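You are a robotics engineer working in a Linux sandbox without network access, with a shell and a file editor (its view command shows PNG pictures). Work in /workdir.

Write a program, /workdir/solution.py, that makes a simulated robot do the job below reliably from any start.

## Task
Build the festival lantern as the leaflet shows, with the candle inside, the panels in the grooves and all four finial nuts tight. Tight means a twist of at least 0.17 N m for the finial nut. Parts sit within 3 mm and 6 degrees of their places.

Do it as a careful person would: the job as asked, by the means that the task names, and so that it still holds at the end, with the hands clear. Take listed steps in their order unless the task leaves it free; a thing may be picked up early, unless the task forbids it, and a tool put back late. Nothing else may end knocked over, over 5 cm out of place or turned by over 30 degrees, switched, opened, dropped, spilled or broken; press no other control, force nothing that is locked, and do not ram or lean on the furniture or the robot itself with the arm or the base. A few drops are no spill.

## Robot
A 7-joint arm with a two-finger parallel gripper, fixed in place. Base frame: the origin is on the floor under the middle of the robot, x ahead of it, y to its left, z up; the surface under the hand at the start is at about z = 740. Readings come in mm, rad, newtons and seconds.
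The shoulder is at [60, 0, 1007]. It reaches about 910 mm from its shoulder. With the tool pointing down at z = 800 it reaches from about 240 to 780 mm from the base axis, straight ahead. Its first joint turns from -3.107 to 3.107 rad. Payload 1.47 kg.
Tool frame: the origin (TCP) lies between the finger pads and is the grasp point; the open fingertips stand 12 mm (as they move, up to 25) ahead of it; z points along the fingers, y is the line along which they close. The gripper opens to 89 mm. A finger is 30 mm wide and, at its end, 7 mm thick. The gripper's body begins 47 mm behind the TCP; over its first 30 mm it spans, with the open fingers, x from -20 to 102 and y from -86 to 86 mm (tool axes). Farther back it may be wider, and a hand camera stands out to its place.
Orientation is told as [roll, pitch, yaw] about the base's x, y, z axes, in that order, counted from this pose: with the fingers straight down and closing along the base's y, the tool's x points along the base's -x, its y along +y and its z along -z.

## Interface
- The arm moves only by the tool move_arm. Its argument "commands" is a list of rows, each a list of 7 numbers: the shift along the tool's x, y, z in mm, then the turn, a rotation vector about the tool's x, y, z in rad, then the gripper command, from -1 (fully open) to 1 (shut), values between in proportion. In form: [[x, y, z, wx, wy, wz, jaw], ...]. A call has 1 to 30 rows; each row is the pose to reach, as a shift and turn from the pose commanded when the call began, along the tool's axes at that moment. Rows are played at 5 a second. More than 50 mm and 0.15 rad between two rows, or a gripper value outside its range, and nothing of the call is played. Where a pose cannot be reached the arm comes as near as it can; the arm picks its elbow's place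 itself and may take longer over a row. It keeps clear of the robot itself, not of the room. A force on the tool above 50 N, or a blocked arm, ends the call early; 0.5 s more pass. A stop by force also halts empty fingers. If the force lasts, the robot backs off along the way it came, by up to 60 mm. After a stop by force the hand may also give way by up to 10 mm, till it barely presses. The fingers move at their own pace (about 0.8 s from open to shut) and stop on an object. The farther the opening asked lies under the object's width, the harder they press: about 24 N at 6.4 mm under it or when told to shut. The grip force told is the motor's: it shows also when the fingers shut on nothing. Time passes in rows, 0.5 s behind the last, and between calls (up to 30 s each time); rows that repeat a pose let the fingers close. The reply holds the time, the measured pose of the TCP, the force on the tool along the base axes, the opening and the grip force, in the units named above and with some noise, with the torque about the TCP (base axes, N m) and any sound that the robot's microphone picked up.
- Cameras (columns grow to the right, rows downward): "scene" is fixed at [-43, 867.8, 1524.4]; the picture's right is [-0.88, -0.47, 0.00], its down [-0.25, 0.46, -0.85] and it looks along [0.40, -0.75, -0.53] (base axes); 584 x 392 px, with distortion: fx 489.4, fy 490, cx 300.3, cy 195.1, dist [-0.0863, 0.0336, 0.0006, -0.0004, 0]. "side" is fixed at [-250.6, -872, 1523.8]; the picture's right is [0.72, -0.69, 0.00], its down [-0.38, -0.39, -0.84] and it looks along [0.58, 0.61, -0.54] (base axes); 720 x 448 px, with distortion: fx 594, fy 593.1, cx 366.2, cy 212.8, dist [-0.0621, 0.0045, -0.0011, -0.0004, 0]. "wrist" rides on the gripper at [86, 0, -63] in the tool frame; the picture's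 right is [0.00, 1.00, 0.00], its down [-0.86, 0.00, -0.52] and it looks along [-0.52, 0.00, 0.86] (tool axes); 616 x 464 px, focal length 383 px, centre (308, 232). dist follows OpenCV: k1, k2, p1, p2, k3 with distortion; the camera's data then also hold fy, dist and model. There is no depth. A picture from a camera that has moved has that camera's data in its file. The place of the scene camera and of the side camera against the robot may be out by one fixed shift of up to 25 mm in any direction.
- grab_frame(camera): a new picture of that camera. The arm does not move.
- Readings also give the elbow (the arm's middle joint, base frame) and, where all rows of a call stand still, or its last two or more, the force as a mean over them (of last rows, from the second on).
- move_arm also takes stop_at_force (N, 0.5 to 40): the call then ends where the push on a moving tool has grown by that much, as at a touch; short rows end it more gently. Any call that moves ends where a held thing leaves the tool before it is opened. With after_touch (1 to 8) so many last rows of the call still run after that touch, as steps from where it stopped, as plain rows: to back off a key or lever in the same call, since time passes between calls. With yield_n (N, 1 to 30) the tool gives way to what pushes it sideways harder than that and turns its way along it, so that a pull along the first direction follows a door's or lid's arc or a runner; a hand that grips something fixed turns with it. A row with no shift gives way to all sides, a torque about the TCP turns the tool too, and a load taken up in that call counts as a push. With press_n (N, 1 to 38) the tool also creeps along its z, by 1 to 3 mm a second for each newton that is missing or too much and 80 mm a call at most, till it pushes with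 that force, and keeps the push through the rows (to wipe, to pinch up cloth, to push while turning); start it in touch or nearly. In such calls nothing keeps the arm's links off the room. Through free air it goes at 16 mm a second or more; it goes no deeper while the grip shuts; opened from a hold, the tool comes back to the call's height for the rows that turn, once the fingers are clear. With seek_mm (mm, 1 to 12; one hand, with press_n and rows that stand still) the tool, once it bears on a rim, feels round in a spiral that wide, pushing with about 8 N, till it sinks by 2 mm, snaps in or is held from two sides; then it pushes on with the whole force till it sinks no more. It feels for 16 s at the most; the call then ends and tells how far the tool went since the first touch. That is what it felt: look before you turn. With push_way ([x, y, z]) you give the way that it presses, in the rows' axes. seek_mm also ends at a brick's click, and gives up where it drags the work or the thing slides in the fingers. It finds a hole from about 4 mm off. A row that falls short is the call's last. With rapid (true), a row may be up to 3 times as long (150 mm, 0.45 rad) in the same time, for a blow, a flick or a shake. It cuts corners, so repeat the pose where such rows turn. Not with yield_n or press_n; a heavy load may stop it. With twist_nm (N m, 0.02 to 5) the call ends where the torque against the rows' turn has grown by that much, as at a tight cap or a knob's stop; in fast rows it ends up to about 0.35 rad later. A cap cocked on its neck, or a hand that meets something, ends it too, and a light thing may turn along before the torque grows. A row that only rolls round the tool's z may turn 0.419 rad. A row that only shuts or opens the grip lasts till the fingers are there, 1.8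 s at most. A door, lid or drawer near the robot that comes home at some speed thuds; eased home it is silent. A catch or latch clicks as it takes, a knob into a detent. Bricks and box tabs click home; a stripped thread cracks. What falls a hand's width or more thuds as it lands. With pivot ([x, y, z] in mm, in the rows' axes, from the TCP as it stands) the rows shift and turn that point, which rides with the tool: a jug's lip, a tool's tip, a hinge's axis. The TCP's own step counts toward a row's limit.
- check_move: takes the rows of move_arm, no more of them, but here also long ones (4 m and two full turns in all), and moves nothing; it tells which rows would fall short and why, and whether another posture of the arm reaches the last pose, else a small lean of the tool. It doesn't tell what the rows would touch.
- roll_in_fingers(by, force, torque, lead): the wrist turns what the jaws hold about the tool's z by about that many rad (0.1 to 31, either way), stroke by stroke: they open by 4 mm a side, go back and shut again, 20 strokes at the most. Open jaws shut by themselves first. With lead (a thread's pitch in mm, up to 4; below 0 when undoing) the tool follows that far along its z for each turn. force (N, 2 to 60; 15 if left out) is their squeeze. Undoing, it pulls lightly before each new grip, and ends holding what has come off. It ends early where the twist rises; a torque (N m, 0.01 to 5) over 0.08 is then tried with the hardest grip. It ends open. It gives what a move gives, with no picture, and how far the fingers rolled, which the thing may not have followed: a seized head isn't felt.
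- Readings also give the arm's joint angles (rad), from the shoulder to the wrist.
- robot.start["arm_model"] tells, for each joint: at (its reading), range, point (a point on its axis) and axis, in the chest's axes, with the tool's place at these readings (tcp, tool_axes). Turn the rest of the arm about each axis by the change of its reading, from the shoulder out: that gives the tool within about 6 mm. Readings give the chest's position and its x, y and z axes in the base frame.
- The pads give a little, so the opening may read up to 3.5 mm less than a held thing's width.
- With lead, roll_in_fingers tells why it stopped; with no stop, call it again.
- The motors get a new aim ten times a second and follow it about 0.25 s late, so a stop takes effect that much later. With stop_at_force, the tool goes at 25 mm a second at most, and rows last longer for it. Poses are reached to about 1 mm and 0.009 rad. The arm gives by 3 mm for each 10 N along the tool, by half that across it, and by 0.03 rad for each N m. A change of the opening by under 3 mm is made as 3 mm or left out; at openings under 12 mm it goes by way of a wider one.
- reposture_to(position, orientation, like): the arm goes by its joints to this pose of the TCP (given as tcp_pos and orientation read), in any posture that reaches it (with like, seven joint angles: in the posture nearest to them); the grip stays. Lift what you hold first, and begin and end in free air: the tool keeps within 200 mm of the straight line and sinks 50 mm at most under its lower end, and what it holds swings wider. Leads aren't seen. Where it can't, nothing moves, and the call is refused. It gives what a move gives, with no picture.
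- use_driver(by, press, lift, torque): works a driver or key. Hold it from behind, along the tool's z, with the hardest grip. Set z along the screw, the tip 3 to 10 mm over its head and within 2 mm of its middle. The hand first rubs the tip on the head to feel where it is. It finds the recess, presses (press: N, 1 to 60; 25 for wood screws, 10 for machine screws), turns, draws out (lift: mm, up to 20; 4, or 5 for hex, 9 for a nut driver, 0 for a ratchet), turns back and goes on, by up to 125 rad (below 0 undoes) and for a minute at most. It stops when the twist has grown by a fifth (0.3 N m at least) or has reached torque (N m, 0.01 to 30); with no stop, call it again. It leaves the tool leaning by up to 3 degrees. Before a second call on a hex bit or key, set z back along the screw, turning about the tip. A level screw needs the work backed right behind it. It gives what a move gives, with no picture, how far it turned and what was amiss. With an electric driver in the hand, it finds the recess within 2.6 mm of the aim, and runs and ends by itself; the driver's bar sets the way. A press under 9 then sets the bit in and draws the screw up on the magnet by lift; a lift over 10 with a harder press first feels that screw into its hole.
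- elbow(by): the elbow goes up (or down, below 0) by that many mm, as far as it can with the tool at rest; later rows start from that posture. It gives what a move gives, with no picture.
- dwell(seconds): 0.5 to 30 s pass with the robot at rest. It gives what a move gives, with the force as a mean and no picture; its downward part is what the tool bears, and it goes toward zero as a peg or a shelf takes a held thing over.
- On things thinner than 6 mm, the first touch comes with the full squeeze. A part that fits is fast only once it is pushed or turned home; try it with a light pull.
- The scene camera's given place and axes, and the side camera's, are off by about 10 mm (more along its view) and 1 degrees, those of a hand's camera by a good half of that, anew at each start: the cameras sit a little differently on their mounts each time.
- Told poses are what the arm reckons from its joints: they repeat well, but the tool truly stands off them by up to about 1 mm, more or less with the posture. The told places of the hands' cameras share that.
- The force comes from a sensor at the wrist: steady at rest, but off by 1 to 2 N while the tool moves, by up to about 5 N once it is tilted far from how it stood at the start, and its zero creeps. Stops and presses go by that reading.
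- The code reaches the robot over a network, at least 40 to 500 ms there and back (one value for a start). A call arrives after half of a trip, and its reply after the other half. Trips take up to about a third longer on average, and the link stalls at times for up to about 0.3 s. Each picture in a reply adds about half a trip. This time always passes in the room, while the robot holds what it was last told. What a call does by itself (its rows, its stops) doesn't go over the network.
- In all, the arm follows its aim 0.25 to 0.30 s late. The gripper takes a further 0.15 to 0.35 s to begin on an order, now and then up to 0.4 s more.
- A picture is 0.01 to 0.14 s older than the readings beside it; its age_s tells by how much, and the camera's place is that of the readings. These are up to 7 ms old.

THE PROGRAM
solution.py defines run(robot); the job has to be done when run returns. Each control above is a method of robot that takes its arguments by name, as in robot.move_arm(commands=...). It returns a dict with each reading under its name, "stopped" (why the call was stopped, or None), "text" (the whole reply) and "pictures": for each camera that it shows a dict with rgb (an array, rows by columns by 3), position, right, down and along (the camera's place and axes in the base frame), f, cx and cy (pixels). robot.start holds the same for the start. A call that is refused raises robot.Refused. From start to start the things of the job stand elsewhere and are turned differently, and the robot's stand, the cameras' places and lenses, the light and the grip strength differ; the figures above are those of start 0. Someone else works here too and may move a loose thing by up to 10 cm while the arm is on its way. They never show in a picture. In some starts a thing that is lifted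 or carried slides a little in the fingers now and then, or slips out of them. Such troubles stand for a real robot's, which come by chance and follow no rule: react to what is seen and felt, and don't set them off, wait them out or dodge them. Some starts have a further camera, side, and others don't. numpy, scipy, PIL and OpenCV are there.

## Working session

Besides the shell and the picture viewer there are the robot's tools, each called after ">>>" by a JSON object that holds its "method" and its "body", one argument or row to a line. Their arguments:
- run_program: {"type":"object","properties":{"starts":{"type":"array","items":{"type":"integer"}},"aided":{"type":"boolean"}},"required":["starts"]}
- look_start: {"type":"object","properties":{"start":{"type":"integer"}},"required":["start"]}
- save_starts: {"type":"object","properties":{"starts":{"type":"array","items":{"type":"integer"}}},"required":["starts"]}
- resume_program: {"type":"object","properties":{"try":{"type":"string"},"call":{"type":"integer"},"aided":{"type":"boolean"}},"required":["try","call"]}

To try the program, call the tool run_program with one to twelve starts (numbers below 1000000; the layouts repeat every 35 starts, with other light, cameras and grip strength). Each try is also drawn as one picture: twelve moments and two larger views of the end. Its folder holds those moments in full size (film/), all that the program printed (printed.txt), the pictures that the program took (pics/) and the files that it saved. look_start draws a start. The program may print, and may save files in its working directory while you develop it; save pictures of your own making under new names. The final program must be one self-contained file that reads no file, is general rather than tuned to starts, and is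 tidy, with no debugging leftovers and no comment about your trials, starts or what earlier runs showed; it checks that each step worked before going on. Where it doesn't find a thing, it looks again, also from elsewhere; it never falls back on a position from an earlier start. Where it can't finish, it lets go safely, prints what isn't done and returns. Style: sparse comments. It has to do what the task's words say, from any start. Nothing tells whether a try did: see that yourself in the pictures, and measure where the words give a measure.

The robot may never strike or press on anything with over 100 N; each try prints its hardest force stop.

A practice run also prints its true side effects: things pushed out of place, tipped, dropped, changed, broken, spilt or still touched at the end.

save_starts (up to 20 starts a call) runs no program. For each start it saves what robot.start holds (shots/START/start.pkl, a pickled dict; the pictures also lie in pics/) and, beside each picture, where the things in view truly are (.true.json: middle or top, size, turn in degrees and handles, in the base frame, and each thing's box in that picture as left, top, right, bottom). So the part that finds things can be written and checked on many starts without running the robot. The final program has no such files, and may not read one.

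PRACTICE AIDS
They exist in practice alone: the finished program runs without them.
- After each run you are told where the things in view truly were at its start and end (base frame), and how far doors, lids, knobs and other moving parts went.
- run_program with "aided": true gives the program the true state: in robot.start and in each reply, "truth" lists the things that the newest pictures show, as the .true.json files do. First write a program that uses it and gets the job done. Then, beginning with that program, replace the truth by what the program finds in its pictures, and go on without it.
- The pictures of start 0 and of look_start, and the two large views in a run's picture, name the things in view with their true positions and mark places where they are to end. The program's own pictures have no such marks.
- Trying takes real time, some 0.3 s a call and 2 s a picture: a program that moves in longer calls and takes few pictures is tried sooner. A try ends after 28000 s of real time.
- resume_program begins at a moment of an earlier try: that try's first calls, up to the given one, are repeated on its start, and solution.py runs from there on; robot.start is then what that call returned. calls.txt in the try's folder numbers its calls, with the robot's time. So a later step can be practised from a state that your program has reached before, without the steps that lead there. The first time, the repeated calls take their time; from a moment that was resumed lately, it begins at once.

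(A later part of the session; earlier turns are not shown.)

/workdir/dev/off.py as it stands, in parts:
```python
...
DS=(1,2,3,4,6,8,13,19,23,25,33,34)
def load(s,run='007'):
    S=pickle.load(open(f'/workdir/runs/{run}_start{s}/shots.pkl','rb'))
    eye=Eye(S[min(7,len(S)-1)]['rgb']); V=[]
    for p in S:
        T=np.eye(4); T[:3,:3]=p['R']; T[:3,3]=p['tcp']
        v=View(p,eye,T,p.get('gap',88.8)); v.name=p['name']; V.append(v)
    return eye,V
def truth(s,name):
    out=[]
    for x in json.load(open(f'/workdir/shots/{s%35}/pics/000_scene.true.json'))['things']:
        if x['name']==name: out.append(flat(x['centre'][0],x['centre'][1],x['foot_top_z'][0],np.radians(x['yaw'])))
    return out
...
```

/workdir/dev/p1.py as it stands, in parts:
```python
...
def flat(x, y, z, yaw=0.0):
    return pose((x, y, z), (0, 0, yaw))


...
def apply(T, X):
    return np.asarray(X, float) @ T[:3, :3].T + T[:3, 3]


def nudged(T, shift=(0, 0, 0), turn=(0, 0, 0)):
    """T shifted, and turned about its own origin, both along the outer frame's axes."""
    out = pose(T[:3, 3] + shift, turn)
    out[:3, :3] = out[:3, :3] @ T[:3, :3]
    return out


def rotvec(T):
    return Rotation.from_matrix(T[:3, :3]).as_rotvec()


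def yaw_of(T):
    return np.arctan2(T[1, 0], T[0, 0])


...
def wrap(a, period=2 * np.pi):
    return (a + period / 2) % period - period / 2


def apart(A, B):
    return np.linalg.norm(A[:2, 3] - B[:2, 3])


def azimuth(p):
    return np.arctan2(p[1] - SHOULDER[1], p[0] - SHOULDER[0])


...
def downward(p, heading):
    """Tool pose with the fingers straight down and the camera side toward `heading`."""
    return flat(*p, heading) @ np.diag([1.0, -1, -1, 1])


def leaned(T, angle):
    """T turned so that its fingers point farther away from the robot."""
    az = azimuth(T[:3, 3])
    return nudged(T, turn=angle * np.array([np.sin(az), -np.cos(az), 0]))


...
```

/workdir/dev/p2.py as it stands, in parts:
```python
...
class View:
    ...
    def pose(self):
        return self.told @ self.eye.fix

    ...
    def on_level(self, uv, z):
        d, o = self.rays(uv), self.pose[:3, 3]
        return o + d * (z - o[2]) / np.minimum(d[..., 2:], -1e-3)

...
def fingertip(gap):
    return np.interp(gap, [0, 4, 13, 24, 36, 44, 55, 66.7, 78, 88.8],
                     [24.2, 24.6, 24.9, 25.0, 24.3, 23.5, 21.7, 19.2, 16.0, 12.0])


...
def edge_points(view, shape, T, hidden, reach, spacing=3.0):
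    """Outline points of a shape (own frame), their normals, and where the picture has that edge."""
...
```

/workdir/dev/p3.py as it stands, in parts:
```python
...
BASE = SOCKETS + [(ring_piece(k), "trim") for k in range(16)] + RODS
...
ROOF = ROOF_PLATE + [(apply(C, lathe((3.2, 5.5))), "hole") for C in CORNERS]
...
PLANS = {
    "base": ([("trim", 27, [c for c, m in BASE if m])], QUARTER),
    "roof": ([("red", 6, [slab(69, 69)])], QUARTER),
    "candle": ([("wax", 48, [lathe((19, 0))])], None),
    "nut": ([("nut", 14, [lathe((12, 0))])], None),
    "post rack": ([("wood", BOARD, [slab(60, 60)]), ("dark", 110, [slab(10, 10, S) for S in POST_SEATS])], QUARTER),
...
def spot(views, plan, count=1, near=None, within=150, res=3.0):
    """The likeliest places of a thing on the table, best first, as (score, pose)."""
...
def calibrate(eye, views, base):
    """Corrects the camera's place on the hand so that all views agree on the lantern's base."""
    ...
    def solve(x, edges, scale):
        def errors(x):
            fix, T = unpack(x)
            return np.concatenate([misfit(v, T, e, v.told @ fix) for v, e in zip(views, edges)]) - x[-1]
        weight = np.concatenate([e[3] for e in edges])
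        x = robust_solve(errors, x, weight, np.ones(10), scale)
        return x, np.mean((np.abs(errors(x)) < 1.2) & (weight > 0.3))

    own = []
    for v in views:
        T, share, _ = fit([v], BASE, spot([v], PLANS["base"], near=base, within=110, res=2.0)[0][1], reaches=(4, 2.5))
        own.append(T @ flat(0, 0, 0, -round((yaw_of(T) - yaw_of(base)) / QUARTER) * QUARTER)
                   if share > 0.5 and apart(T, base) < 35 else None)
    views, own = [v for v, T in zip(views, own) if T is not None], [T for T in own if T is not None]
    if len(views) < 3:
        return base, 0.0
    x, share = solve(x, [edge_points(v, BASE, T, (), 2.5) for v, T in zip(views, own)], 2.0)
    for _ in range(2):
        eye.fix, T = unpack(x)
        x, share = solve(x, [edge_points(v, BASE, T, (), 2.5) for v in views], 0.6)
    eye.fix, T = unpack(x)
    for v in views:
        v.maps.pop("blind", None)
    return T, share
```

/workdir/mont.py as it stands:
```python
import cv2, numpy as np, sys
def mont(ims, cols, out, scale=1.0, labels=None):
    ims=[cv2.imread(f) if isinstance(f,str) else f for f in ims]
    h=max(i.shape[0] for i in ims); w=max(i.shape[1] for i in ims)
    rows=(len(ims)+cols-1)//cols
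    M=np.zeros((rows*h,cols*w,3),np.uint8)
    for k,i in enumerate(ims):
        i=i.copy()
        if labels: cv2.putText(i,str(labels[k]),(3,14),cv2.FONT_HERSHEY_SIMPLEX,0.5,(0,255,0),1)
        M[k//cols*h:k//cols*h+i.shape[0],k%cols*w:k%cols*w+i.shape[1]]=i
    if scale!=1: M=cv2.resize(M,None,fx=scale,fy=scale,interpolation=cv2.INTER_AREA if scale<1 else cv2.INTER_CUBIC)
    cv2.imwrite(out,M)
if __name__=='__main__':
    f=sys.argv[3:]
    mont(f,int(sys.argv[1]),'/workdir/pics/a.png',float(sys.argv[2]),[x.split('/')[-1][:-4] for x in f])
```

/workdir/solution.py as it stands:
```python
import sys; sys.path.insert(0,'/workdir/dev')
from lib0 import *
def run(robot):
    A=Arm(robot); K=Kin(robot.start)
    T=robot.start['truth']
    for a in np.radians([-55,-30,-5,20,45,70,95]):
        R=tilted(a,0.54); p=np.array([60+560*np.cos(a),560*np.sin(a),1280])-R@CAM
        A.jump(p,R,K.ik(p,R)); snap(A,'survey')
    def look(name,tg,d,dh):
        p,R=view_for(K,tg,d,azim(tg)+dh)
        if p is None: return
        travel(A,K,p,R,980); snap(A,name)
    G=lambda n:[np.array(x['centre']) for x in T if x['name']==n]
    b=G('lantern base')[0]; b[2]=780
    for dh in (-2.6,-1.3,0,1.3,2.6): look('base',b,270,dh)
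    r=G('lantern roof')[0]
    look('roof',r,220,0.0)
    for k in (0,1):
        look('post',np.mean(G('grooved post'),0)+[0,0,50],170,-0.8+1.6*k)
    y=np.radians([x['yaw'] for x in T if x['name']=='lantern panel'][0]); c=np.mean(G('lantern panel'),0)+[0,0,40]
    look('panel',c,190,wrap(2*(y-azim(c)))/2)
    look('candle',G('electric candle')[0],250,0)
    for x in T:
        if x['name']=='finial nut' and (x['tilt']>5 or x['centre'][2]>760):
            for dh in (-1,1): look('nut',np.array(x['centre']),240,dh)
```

```bash
cd /workdir; python3 - <<'E'
s=open('/workdir/dev/p3.py').read()
s=s.replace('''    x, share = solve(x, [edge_points(v, BASE, T, (), 2.5) for v, T in zip(views, own)], 2.0)
''','''    edges = [edge_points(v, BASE, T, (), 2.5) for v, T in zip(views, own)]
    for spread in (30, 5, 1.5):
        x, share = solve(x, edges, spread)
''')
open('/workdir/dev/p3.py','w').write(s)
E
cat > t.py <<'E'
exec(open('dev/off.py').read())
CAL={}
for s in DS:
    eye,V=load(s); SV=[v for v in V if v.name=='survey']; BV=[v for v in V if v.name=='base']
    c=max((spot([v],PLANS['base'],near=flat(*v.on_level(v.centre,TABLE)),within=440)[0] for v in SV),key=lambda c:c[0])
    tb=truth(s,'lantern base')[0]
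    T,share=calibrate(eye,SV+BV,c[1])
    CAL[s]=eye.fix,T
    per=[fit([v],BASE,T,reaches=(3,2.5)) for v in BV]
    y,z=44.4,12
    one=np.vstack([box(-14.5,14.5,y,y+6.5,z-14,z)]); FS=[(one,'dark'),(one*[1,-1,1],'dark'),(box(-16,16,y+2,y+30,z-60,z-10),None),(box(-16,16,y+2,y+30,z-60,z-10)*[1,-1,1],None)]
    D=[]
    for v in V:
        v.maps['blind']=np.zeros((v.h,v.w),np.uint8)
        P,q,n=fit([v],FS,v.tool,(3,3,3,0,0,0),reaches=(6,3))
        D.append((inv(v.tool)@P)[:3,3])
    rf=[v for v in V if v.name=='roof']
    P,q,n=fit(rf+SV,ROOF,truth(s,'lantern roof')[0],(30,30,5,0,0,.3))
    print(s,T[:2,3]-tb[:2,3],'%.2f'%share,eye.fix[:3,3],np.degrees(rotvec(eye.fix)),'maxdev %.2f'%max(apart(P,T) for P,_,_ in per),'fing',np.median(D,0),'roof',P[:3,3]-truth(s,'lantern roof')[0][:3,3],'%.2f'%q)
pickle.dump(CAL,open('dev/cal.pkl','wb'))
E
python3 t.py
```

```text
1 [0.32 0.07] 0.96 [ 2.03 -1.26  6.21] [-0.3   0.05 -0.34] maxdev 0.30 fing [ 0.38 -0.21 -1.31] roof [-0.05  0.53  0.84] 0.93
2 [0.88 0.33] 0.94 [-0.5   0.94  6.58] [ 0.11  0.31 -0.96] maxdev 0.68 fing [ 0.5   0.51 -1.45] roof [ 0.36 -0.24  1.57] 0.97
3 [-0.42  0.28] 0.95 [-1.15 -0.47  6.19] [ 0.05 -0.06 -0.19] maxdev 0.37 fing [ 0.63  0.43 -1.32] roof [-0.31 -0.37  0.11] 0.82
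4 [-1.18  0.87] 0.97 [  4.62   5.32 -11.38] [ 0.08 -0.05 -0.65] maxdev 2.89 fing [ 0.02 -1.54 -0.76] roof [-1.12  0.46 -0.22] 0.99
6 [-0.07  1.21] 0.94 [ 0.77 10.46  4.31] [-0.21  0.62 -0.26] maxdev 0.19 fing [ 0.86  0.44 -0.42] roof [-0.11  0.62  0.32] 0.90
8 [-0.32 -1.32] 0.99 [0.32 0.88 7.08] [ 0.16 -0.11  0.07] maxdev 4.05 fing [-1.63  0.53  0.97] roof [-0.53 -2.94  1.84] 0.82
13 [-0.87  0.85] 0.97 [ 0.9  -5.44  3.03] [ 0.03 -0.69  0.57] maxdev 1.26 fing [ 0.87  0.48 -1.88] roof [0.82 0.76 1.53] 0.93
19 [ 0.59 -0.5 ] 0.95 [-0.65 -7.17 -4.58] [-0.3   0.54 -0.08] maxdev 0.46 fing [ 0.85  0.21 -1.02] roof [ 1.64 -0.56  0.44] 0.96
23 [-0.05 -0.02] 0.97 [-1.68 -6.7   0.39] [ 0.29 -0.72 -0.01] maxdev 0.24 fing [ 0.92  0.   -1.03] roof [ 0.72 -0.29  0.22] 0.90
25 [ 0.72 -0.42] 0.94 [-5.44  3.92  5.96] [-0.24  0.18 -0.29] maxdev 0.29 fing [ 0.59  0.36 -0.64] roof [ 1.12 -0.37  0.26] 0.94
33 [-0.77 -0.28] 0.94 [1.36 3.26 5.11] [-0.28  0.17  0.08] maxdev 0.19 fing [ 0.46  0.12 -0.97] roof [-0.05  0.18  0.25] 0.96
34 [-0.46  0.34] 0.95 [1.01 1.73 3.99] [-0.09 -0.02  0.45] maxdev 0.14 fing [ 0.58 -0.29 -1.05] roof [-0.74 -0.21 -0.24] 0.94
```

```bash
cd /workdir; cat > t.py <<'E'
exec(open('dev/off.py').read())
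for s in (4,8,13,2,1):
    eye,V=load(s); SV=[v for v in V if v.name=='survey']; BV=[v for v in V if v.name=='base']
    base=truth(s,'lantern base')[0]; o=''
    for v in SV+BV:
        sc,P=spot([v], PLANS["base"], near=base, within=110, res=2.0)[0]
        T, share, n = fit([v], BASE, P, reaches=(4, 2.5))
        o+=' [%.2f %d %.2f %d]'%(sc,apart(P,base),share,n)
    print(s,o)
E
python3 t.py
```

```text
4  [0.00 155 0.00 0] [0.00 155 0.00 0] [0.03 127 0.00 0] [0.29 8 0.76 173] [0.34 6 0.88 218] [0.33 10 0.92 228] [0.17 14 0.96 136] [0.24 7 0.29 126] [0.30 7 0.30 131] [0.26 8 0.26 115] [0.26 6 0.24 108] [0.23 6 0.26 120]
8  [0.04 83 0.34 26] [0.33 4 0.94 165] [0.37 4 0.96 214] [0.31 7 0.94 177] [0.02 55 0.00 0] [0.00 155 0.00 0] [0.00 155 0.00 0] [0.37 4 0.43 191] [0.41 4 0.41 176] [0.38 4 0.40 172] [0.40 2 0.40 174] [0.36 4 0.41 182]
13  [0.00 155 0.00 0] [0.01 127 0.00 0] [0.05 92 0.72 47] [0.41 10 0.96 231] [0.41 8 0.96 241] [0.11 8 1.00 79] [0.02 100 0.00 0] [0.36 8 0.47 198] [0.41 8 0.45 187] [0.37 7 0.48 203] [0.42 5 0.50 211] [0.37 5 0.49 215]
2  [0.00 155 0.00 0] [0.00 155 0.00 0] [0.02 99 0.00 0] [0.37 8 0.83 194] [0.39 2 0.90 227] [0.39 2 0.97 241] [0.11 8 0.97 93] [0.41 2 0.49 217] [0.46 2 0.51 225] [0.41 2 0.38 162] [0.48 0 0.47 210] [0.40 2 0.43 192]
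1  [0.00 155 0.00 0] [0.00 155 0.00 0] [0.01 49 0.00 0] [0.37 6 0.95 237] [0.41 2 0.91 222] [0.25 2 0.94 166] [0.00 155 0.00 0] [0.43 2 0.55 247] [0.49 2 0.52 230] [0.50 2 0.56 256] [0.49 2 0.54 241] [0.41 2 0.53 229]
```

```bash
cd /workdir; python3 - <<'E'
s=open('/workdir/dev/p3.py').read()
s=s.replace('''        T, share, _ = fit([v], BASE, spot([v], PLANS["base"], near=base, within=110, res=2.0)[0][1], reaches=(4, 2.5))
''','''        guess = spot([v], PLANS["base"], near=base, within=110, res=2.0)[0][1]
        T, share, _ = fit([v], BASE, guess, (10, 10, 10, 0.015, 0.015, 0.1), reaches=(5, 4, 2.5))
''').replace("if share > 0.5 and apart(T, base) < 35","if share > 0.6 and apart(T, base) < 35")
open('/workdir/dev/p3.py','w').write(s)
E
cat > t.py <<'E'
exec(open('dev/off.py').read())
CAL={}
for s in DS:
    eye,V=load(s); SV=[v for v in V if v.name=='survey']; BV=[v for v in V if v.name=='base']
    c=max((spot([v],PLANS['base'],near=flat(*v.on_level(v.centre,TABLE)),within=440)[0] for v in SV),key=lambda c:c[0])
    tb=truth(s,'lantern base')[0]
    T,share=calibrate(eye,SV+BV,c[1])
    CAL[s]=eye.fix,T
    per=[fit([v],BASE,T,reaches=(3,2.5)) for v in BV]
    y,z=44.4,12
    one=np.vstack([box(-14.5,14.5,y,y+6.5,z-14,z)]); FS=[(one,'dark'),(one*[1,-1,1],'dark'),(box(-16,16,y+2,y+30,z-60,z-10),None),(box(-16,16,y+2,y+30,z-60,z-10)*[1,-1,1],None)]
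    D=[]
    for v in V:
        v.maps['blind']=np.zeros((v.h,v.w),np.uint8)
        P,q,n=fit([v],FS,v.tool,(3,3,3,0,0,0),reaches=(6,3))
        D.append((inv(v.tool)@P)[:3,3])
    rf=[v for v in V if v.name=='roof']
    P,q,n=fit(rf+SV,ROOF,truth(s,'lantern roof')[0],(30,30,5,0,0,.3))
    print(s,T[:2,3]-tb[:2,3],'%.2f'%share,eye.fix[:3,3],np.degrees(rotvec(eye.fix)),'maxdev %.2f'%max(apart(P,T) for P,_,_ in per),'fing',np.median(D,0),'roof',P[:3,3]-truth(s,'lantern roof')[0][:3,3],'%.2f'%q)
pickle.dump(CAL,open('dev/cal.pkl','wb'))
E
python3 t.py
```

```text
1 [ 0.3  -0.01] 0.96 [ 2.1  -1.3   6.33] [-0.31  0.05 -0.34] maxdev 0.17 fing [ 0.36 -0.15 -1.21] roof [-0.02  0.48  0.71] 0.94
2 [0.95 0.01] 0.95 [-0.61  0.03  7.05] [-0.01  0.33 -0.94] maxdev 0.12 fing [ 0.93  0.43 -0.75] roof [0.55 0.03 0.79] 0.97
3 [-0.36  0.22] 0.95 [-1.37 -0.37  6.39] [ 0.06 -0.03 -0.17] maxdev 0.40 fing [ 0.45  0.27 -1.19] roof [-0.35 -0.37  0.06] 0.83
4 [0.26 0.69] 0.95 [  5.84   4.78 -12.02] [ 0.1  -0.05 -0.53] maxdev 0.14 fing [ 0.84 -0.38 -0.93] roof [0.43 0.65 0.15] 0.99
6 [-0.07  1.21] 0.94 [ 0.77 10.46  4.31] [-0.21  0.62 -0.26] maxdev 0.19 fing [ 0.85  0.44 -0.43] roof [-0.11  0.62  0.32] 0.89
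8 [-0.44  0.4 ] 0.92 [-3.31 -2.    9.01] [-0.21 -0.07 -0.26] maxdev 0.33 fing [ 0.47  0.   -0.96] roof [-0.23  0.36 -0.13] 0.90
13 [-0.68  0.28] 0.94 [-0.72 -5.81  4.  ] [-0.05 -0.48  0.54] maxdev 0.14 fing [ 0.56 -0.67 -0.97] roof [0.17 0.83 0.39] 0.98
19 [ 0.59 -0.5 ] 0.96 [-0.65 -7.18 -4.59] [-0.3   0.54 -0.08] maxdev 0.45 fing [ 0.91  0.2  -1.05] roof [ 1.65 -0.56  0.45] 0.96
23 [-0.07 -0.08] 0.96 [-1.69 -6.8   0.57] [ 0.27 -0.72 -0.01] maxdev 0.18 fing [ 0.9  -0.01 -0.88] roof [ 0.69 -0.32  0.  ] 0.91
25 [ 0.72 -0.42] 0.95 [-5.43  3.93  5.97] [-0.24  0.18 -0.3 ] maxdev 0.29 fing [ 0.58  0.37 -0.65] roof [ 1.12 -0.37  0.27] 0.93
33 [-0.77 -0.28] 0.95 [1.37 3.26 5.11] [-0.28  0.17  0.08] maxdev 0.19 fing [ 0.46  0.13 -0.96] roof [-0.05  0.18  0.26] 0.96
34 [-0.46  0.34] 0.95 [1.01 1.73 3.98] [-0.09 -0.02  0.45] maxdev 0.13 fing [ 0.6  -0.28 -1.06] roof [-0.74 -0.2  -0.23] 0.94
```

```bash
cd /workdir
cat > t.py <<'E'
exec(open('dev/off.py').read())
def pj(p,X):
    C=np.array([p['right'],p['down'],p['along']]); K=np.array([[p['f'],0,p['cx']-.5],[0,p['fy'],p['cy']-.5],[0,0,1]])
    return cv2.projectPoints((np.atleast_2d(X)-p['position'])@C.T,np.zeros(3),np.zeros(3),K,np.array(p['dist'],float))[0][:,0]
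rows=[]
for s in range(40):
    st=pickle.load(open(f'shots/{s}/start.pkl','rb'))
    for c in ('scene','side'):
        p=st['pictures'][c]; t=np.array(st['tcp_pos']); u=pj(p,t+[0,0,170])[0]; d=t-p['position']
        if u[1]>0 and 60<u[0]<p['rgb'].shape[1]-60: rows.append((p['f']/np.linalg.norm(d),abs(d[1])/np.linalg.norm(d),abs(d[0])/np.linalg.norm(d),s,c))
sel=sorted(rows,key=lambda r:-r[0]*r[1]**3)[:2]+sorted(rows,key=lambda r:-r[0]*r[2]**3)[:2]
L=[]
for r in sel:
    st=pickle.load(open(f'shots/{r[3]}/start.pkl','rb')); p=st['pictures'][r[4]]; t=np.array(st['tcp_pos'])
    T=downward(t,np.pi); side=r in sel[:2]
    a,z=np.meshgrid(np.arange(-130,130,.6),np.arange(-260,40,.6)); X=np.stack([a*side,a*(not side),z],-1).reshape(-1,3)
    uv=pj(p,apply(T,X)).reshape(*a.shape,2).astype(np.float32); im=cv2.remap(p['rgb'],uv[...,0],uv[...,1],cv2.INTER_CUBIC)[...,::-1].copy()
    for k in range(-100,130,50): cv2.line(im,(int((k+130)/.6),0),(int((k+130)/.6),500),(0,255,255),1)
    for k in range(-250,40,50): cv2.line(im,(0,int((k+260)/.6)),(500,int((k+260)/.6)),(0,255,255),1)
    L.append(im)
mont(L,4,'pics/a.png',1,[r[3:] for r in sel])
st=pickle.load(open('shots/0/start.pkl','rb'))
def tri(us):
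    return least_squares(lambda X:np.concatenate([pj(st['pictures'][c],X)[0]-u for c,u in zip(('scene','side'),us)]),[700,0,800.]).x
P=[tri(u) for u in (((122,124),(439,73)),((226,79),(586,121)),((267,157),(530,250)))]
print(P,np.linalg.norm(P[0]-P[1]),np.linalg.norm(P[1]-P[2]))
E
python3 t.py
```

```text
[array([ 911.94,   59.16, 1009.08]), array([ 885.97, -365.34, 1012.85]), array([ 737.51, -369.28,  755.99])] 425.3184746965196 296.702008215103
```

View /workdir/pics/a.png

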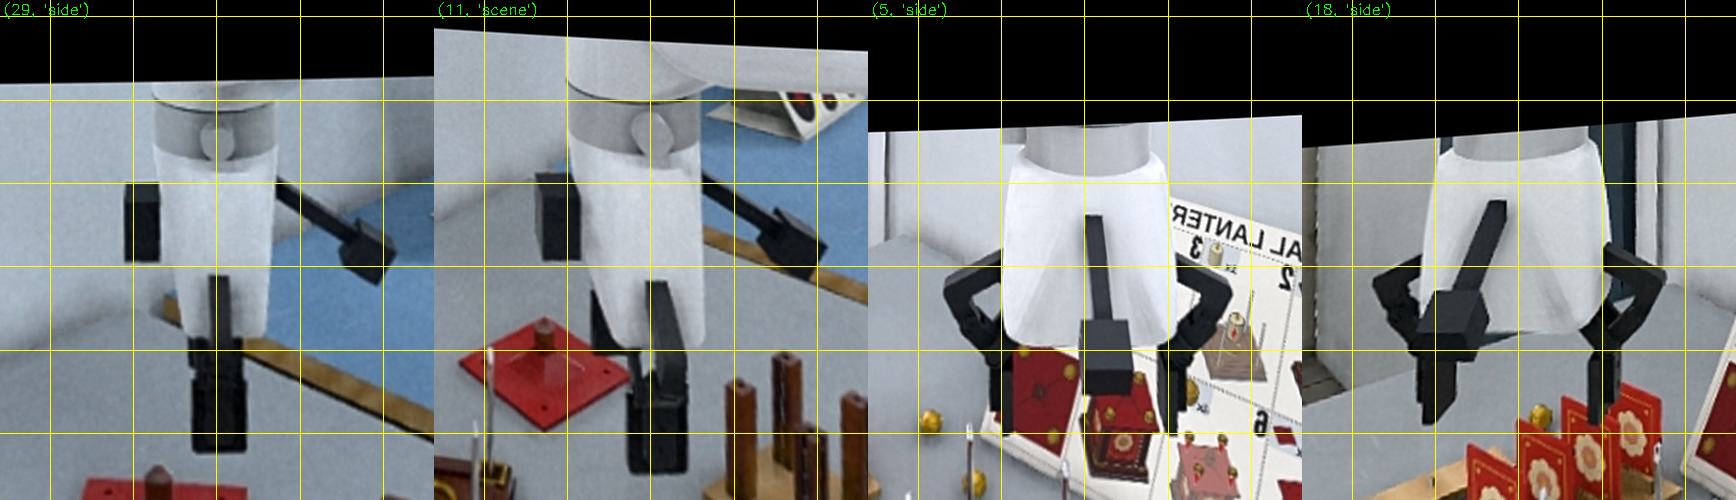

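```bash
cd /workdir; cat > dev/p4.py <<'E'


# ---------------------------------------------------------------- the arm

HOME_AXES = np.diag([-1.0, 1.0, -1.0])
CAMERA_AT, CAMERA_LOOKS = np.array([87.0, 0, -63.5]), np.array([-0.517, 0, 0.856])
WIDEST = 88.8


class Setback(Exception):
    """A step did not work out; the message says how."""


class Chain:
    """The arm's kinematics, with the elbow kept up."""

    def __init__(self, start):
        model, chest = start["arm_model"], np.array(start["chest position"])
        self.at, self.range = np.array(model["at"]), np.array(model["range"])
        self.points = np.array(model["point"]) + chest
        self.axes = np.array(model["axis"]) / np.linalg.norm(model["axis"], axis=1)[:, None]
        self.tool = pose(model["tcp"] + chest, Rotation.from_matrix(np.array(model["tool_axes"]).T).as_rotvec())

    def forward(self, q):
        T, points, axes = np.eye(4), np.zeros((7, 3)), np.zeros((7, 3))
        for i, R in enumerate(Rotation.from_rotvec(self.axes * (q - self.at)[:, None]).as_matrix()):
            points[i], axes[i] = apply(T, self.points[i]), T[:3, :3] @ self.axes[i]
            T[:3, 3] += T[:3, :3] @ (self.points[i] - R @ self.points[i])
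            T[:3, :3] = T[:3, :3] @ R
        return T @ self.tool, points, axes

    def joints(self, T):
        """Joint angles for a tool pose, well inside their ranges, or None."""
        flange = T[:3, 3] - 247 * T[:3, 2]
        if np.linalg.norm(flange - SHOULDER) > 722:
            return None
        az = azimuth(flange)
        q, free = np.array([az, 0, 0, 1.8, 0, 1.3, wrap(az - yaw_of(T))]), [0, 1, 3, 4, 5, 6]
        for _ in range(25):
            now, points, axes = self.forward(q)
            e = np.r_[T[:3, 3] - now[:3, 3], 300 * cv2.Rodrigues(T[:3, :3] @ now[:3, :3].T)[0][:, 0]]
            if np.abs(e).max() < 0.2:
                q[6] = wrap(q[6])
                inside = np.all(q > self.range[:, 0] + 0.12) and np.all(q < self.range[:, 1] - 0.12)
                return q if inside and q[3] > 0.68 and abs(q[4]) < 1.6 and q[5] > 0.12 else None
            J = np.vstack([np.cross(axes, now[:3, 3] - points).T, 300 * axes.T])[:, free]
            step = np.linalg.solve(J.T @ J + 25 * np.eye(6), J.T @ e)
            q[free] += step * min(1, 0.5 / np.abs(step).max())
        return None


def hand_boxes(gap):
    """The hand as boxes in the tool frame, mirrored in y: rows of x0, x1, y0, y1, z0, z1."""
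    y, tip = gap / 2, fingertip(gap)
    return np.array([[-15, 15, y, y + 7, tip - 16, tip], [-15, 15, y, y + 13, tip - 45, tip - 16],
                     [-17, 17, y, y + 24, -60, tip - 42], [-12, 12, 0, 60 + 0.3 * gap, -105, -47],
                     [-28, 28, 0, 54, -110, -47], [-40, 40, 0, 54, -260, -110], [-60, -35, 0, 22, -155, -98],
                     [68, 106, 0, 18, -85, -46], [35, 80, 0, 8, -125, -70]], float)


def distance_to_boxes(points, boxes):
    if not len(points):
        return np.inf
    P = np.c_[points[:, 0], np.abs(points[:, 1]), points[:, 2]][:, None]
    out = np.maximum(boxes[:, 0::2] - P, P - boxes[:, 1::2])
    return np.where(out.max(2) > 0, np.linalg.norm(np.maximum(out, 0), axis=2), out.max(2)).min()


def between(A, B, t):
    return A @ pose(t * (inv(A) @ B)[:3, 3], t * rotvec(inv(A) @ B))


class Arm:
    def __init__(self, robot):
        self.robot, self.chain, self.jaw = robot, Chain(robot.start), -1.0
        self.read(robot.start)

    def read(self, reply):
        self.reply = reply
        self.T = np.eye(4)
        self.T[:3, :3] = Rotation.from_euler("xyz", reply["orientation"]).as_matrix() @ HOME_AXES
        self.T[:3, 3] = reply["tcp_pos"]
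        self.q, self.gap = np.array(reply["joint angles"]), reply["finger_gap"]
        self.force = np.array(reply.get("mean force", reply["wrist_force"]))
        return reply["stopped"]

    @property
    def p(self):
        return self.T[:3, 3]

    def play(self, steps, **options):
        rows = [[*map(float, s), float(self.jaw)] for s in steps]
        return self.read(self.robot.move_arm(commands=rows, **options))

    def line(self, T, step=40.0, rest=0, **options):
        """Straight to T, `step` mm a row, then `rest` still rows. Gives the reason if it was stopped."""
        while True:
            D = inv(self.T) @ T
            move = np.r_[D[:3, 3], rotvec(D)]
            n = int(max(np.linalg.norm(move[:3]) / step, np.linalg.norm(move[3:]) / 0.12)) + 1
            shares = [min(k / n, 1) for k in range(1, n + rest + 1)]
            stopped = self.play([move * s for s in shares[:30]], **options)
            if stopped or n <= 30:
                return stopped

    def shift(self, by, **options):
        return self.line(nudged(self.T, by), **options)

    def swing(self, T):
        angles = Rotation.from_matrix(T[:3, :3] @ HOME_AXES).as_euler("xyz")
        return self.read(self.robot.reposture_to(position=T[:3, 3].tolist(), orientation=angles.tolist(),
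                                                 like=self.chain.joints(T).tolist()))

    def rest(self):
        return self.play([np.zeros(6)] * 2)

    def open(self, gap):
        self.jaw = float(np.clip(1 - 2 * gap / WIDEST, -1, 1))
        self.play([np.zeros(6)] * 2)
E
cat > dev/build.py <<'E'
import sys,os
parts=[f'/workdir/dev/{p}.py' for p in ('p1','p2','p3','p4','p5','p6') if os.path.exists(f'/workdir/dev/{p}.py')]
s=''.join(open(p).read() for p in parts)
for extra in sys.argv[1:]: s+='\n\n'+open(f'/workdir/dev/{extra}.py').read()
open('/workdir/solution.py','w').write(s); compile(s,'solution.py','exec')
E
cat > dev/x1.py <<'E'
import pickle
np.set_printoptions(precision=2,suppress=True,linewidth=170)
def run(robot):
    A=Arm(robot); eye=Eye(robot.start['pictures']['wrist']['rgb']); SH=[]
    def look(name):
        pic=robot.grab_frame(camera='wrist')['pictures']['wrist']; v=View(pic,eye,A.T.copy(),A.gap)
        SH.append(dict(pic,tcp=A.p.copy(),R=A.T[:3,:3].copy(),name=name,gap=A.gap)); pickle.dump(SH,open('shots.pkl','wb')); return v
    def go(T):
        if A.p[2]<1010: A.shift((0,0,1015-A.p[2]))
        U=T.copy(); U[2,3]=max(1015,T[2,3]); A.swing(U); A.line(T,rest=2)
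    def st(s): print('   ',s,A.p,A.force,A.gap,A.reply['finger_force'],A.reply['stopped'],A.reply.get('sound',''))
    tr=lambda n:[flat(*x['centre'][:2],x['foot_top_z'][0],np.radians(x['yaw'])) for x in robot.start['truth'] if x['name']==n]
    B=tr('lantern base')[0]; V=[]
    for dh in (-2.4,-0.8,0.8,2.4):
        go(downward(B[:3,3]+[0,0,215],azimuth(B[:3,3])+dh)); V.append(look('base'))
    for da in (-0.35,0.35):
        a=azimuth(B[:3,3])+da; T=leaned(downward([60+520*np.cos(a),520*np.sin(a),1180],a),0.54); go(T); V.append(look('survey'))
    B,share=calibrate(eye,V,B); print(B[:3,3],np.degrees(yaw_of(B)),share,eye.fix[:3,3])
    yb=yaw_of(B); h=azimuth(B[:3,3]); hb=h+wrap(yb-h,QUARTER)
    C=tr('electric candle')[0]; A.open(60); go(downward(C[:3,3]+[0,0,130],0)); v=look('candle'); C,q,n=fit([v],CANDLE,C,ROUND); print('candle',C[:3,3],q,n)
    A.line(downward(C[:3,3]+[0,0,50],0),step=15); A.open(32); st('grip')
    go(downward(B[:3,3]+[0,0,215],hb)); look('candle_held'); st('hover')
    A.line(downward(B[:3,3]+[0,0,90],hb),step=25,rest=1); A.line(downward(B[:3,3]+[0,0,55],hb),step=2,stop_at_force=4); st('down'); print(A.reply['text'])
    A.open(52); 
    for k,P in enumerate(tr('grooved post')):
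        A.shift((0,0,100)); A.open(38)
        tg=B@CORNERS[k]@flat(0,0,0,np.pi)
        j=min(range(4),key=lambda j:max(abs(wrap(yaw_of(P)+j*QUARTER-azimuth(P[:3,3]))),abs(wrap(yaw_of(tg)+j*QUARTER-h))))
        G=downward([0,0,100],j*QUARTER)
        go(nudged(P@G,(0,0,70))); v=look('post'); P,q,n=fit([v],POST_TOP,P,ROUND); print('post',P[:3,3],q,n)
        A.line(P@G,step=15,rest=1); A.open(10); st('grip'); A.shift((0,0,30),step=6); st('lift')
        off=[(0,0),(1.0,0),(0,2.0),(2.5,-2.5)][k]
        T=nudged(tg@G,(*off,141+8)); go(T); look('post_held'); st('hover')
        s=A.line(nudged(T,(0,0,-30)),step=2,stop_at_force=4); st('enter')
        if s:
            A.play([np.zeros(6)]*3,press_n=8,seek_mm=5); st('seek'); print(A.reply['text'].split('time_s')[0])
        if A.p[2]<741+141+96:
            A.line(downward([*A.p[:2],740+100+32],yaw_of(T)),step=5,stop_at_force=8); st('slide')
            A.shift((0,0,-22),step=2,stop_at_force=6); st('seat')
        A.open(34); A.shift((0,0,70),step=15,rest=1); look('post_in')
E
python3 dev/build.py x1
```

```text
(no output)
```

>>> {"method": "run_program", "body": {
  "starts": [0],
  "aided": true
}}

```text
start 0: the program ran to its end; ended at 226 s after 107 calls; force stops 0; side effects: none; picture: runs/008_start0/film.png
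truly, at the start (base frame, mm): lantern base middle [532.0, -158.0, 810.0], turned -65.0 degrees; electric candle middle [382.0, -17.0, 774.0], turned -77.0 degrees; lantern roof middle [608.0, 44.0, 767.0], turned 6.0 degrees; grooved post middle [402.0, 249.0, 802.0], turned -53.0 degrees; grooved post middle [444.0, 193.0, 802.0], turned 37.0 degrees; grooved post middle [346.0, 207.0, 802.0], turned 127.0 degrees; grooved post middle [388.0, 151.0, 802.0], turned -143.0 degrees; lantern panel middle [416.0, -360.0, 799.0], turned -92.0 degrees; lantern panel middle [466.0, -362.0, 799.0], turned -92.0 degrees; lantern panel middle [516.0, -363.0, 799.0], turned -92.0 degrees; lantern panel middle [566.0, -365.0, 799.0], turned -92.0 degrees; finial nut middle [381.0, -240.0, 752.0], turned -67.0 degrees; finial nut middle [302.0, -323.0, 752.0], turned 16.0 degrees; finial nut middle [323.0, -380.0, 752.0], turned 130.0 degrees; finial nut middle [334.0, -259.0, 752.0], turned 106.0 degrees; panel holder middle [492.0, -363.0, 753.0], turned -92.0 degrees
truly, at the end (base frame, mm): lantern base middle [532.0, -158.0, 810.0], turned -65.0 degrees; electric candle middle [532.0, -158.0, 796.0], turned -52.0 degrees; lantern roof middle [608.0, 44.0, 767.0], turned 6.0 degrees; grooved post middle [596.0, -182.0, 812.0], turned 115.0 degrees; grooved post middle [555.0, -94.0, 812.0], turned -155.0 degrees; grooved post middle [469.0, -135.0, 812.0], turned -65.0 degrees; grooved post middle [538.0, -281.0, 767.0], turned 9.0 degrees; lantern panel middle [416.0, -360.0, 799.0], turned -92.0 degrees; lantern panel middle [466.0, -362.0, 799.0], turned -92.0 degrees; lantern panel middle [516.0, -363.0, 799.0], turned -92.0 degrees; lantern panel middle [566.0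, -365.0, 799.0], turned -92.0 degrees; finial nut middle [381.0, -240.0, 752.0], turned -67.0 degrees; finial nut middle [302.0, -323.0, 752.0], turned 16.0 degrees; finial nut middle [323.0, -380.0, 752.0], turned 130.0 degrees; finial nut middle [334.0, -259.0, 752.0], turned 106.0 degrees; panel holder middle [492.0, -363.0, 753.0], turned -92.0 degrees
ow a turn about the tool's z of: [4.538, -2.443]
chest position: [0.2, -0.1, 1007.0]
chest axes: [[1.0, 0.0, 0.0], [0.0, 1.0, 0.0], [0.0, 0.0, 1.0]]
stopped in row 8: the force on the tool changed by as much as was asked; the commanded pose now lies on the row's line, as far along as the tool got
post [402.39 248.38 752.  ] 1.0 14
    grip [402.9 247.7 852.4] [0.18 0.18 0.27] 20.0 24.0 None 
    lift [402.4 247.5 882.2] [-0.1 -0.1 -0.3] 20.0 23.6 None 
    hover [ 595.9 -181.3  989.3] [ 0.17 -0.12 -0.79] 20.0 24.1 None 
    enter [ 595.3 -181.2  959.3] [ 0.3  0.1 -0.2] 20.0 23.4 None 
    slide [ 595.  -181.   872.2] [-1.3  2.8  0.9] 20.0 24.6 None 
    seat [ 595.3 -180.9  863.3] [0.2 1.  0.2] 20.0 23.7 stopped in row 7: the force on the tool changed by as much as was asked; the commanded pose now lies on the row's line, as far along as the tool got 
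post [444.03 192.48 752.  ] 1.0 14
    grip [443.9 192.9 852.8] [ 0.25 -0.02  0.14] 20.0 23.6 None 
    lift [443.8 192.9 883. ] [ 0.2 -0.3 -0.6] 20.0 24.1 None 
    hover [555.5 -94.4 988.8] [ 0.55  0.   -0.69] 20.0 23.9 None 
    enter [555.6 -94.2 958.9] [0.  0.5 0.1] 20.0 24.0 None 
    slide [555.6 -94.4 872.2] [-2.9 -1.   0.8] 20.0 23.7 None 
    seat [555.4 -94.5 862.6] [-0.3  0.2  0.7] 20.0 24.1 stopped in row 8: the force on the tool changed by as much as was asked; the commanded pose now lies on the row's line, as far along as the tool got 
post [345.94 206.38 752.  ] 1.0 14
    grip [345.8 206.  852.2] [-0.21 -0.36  0.19] 20.0 23.8 None 
    lift [345.9 205.9 882.1] [ 0.1 -0.2 -0.5] 20.0 23.8 None 
    hover [ 467.8 -132.3  989.6] [ 0.46  0.14 -0.11] 20.0 24.3 None 
    enter [ 468.2 -134.1  958.7] [-1.1  0.3  0.2] 20.0 24.4 None 
    slide [ 468.2 -134.2  872.3] [-0.1  0.2 -0.2] 20.0 23.7 None 
    seat [ 468.1 -134.3  865.2] [ 0.3 -0.1 -0.3] 20.0 23.5 stopped in row 5: the force on the tool changed by as much as was asked; the commanded pose now lies on the row's line, as far along as the tool got 
post [387.65 150.41 752.  ] 1.0 14
    grip [388.1 150.1 852.8] [0.27 0.19 0.06] 20.0 23.6 None 
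    lift [387.3 150.  882.5] [ 0.2  0.  -0.4] 20.0 23.9 None 
    hover [ 511.  -224.2  988.9] [ 0.18 -0.21 -0.44] 20.0 24.0 None 
    enter [ 510.9 -224.3  981.6] [ 0.2 -0.1  0.4] 20.0 23.7 stopped in row 7: the force on the tool changed by as much as was asked; the commanded pose now lies on the row's line, as far along as the tool got 
    seek [ 509.2 -230.2  979.2] [-0.05 -0.04  7.58] 20.0 24.1 None
```

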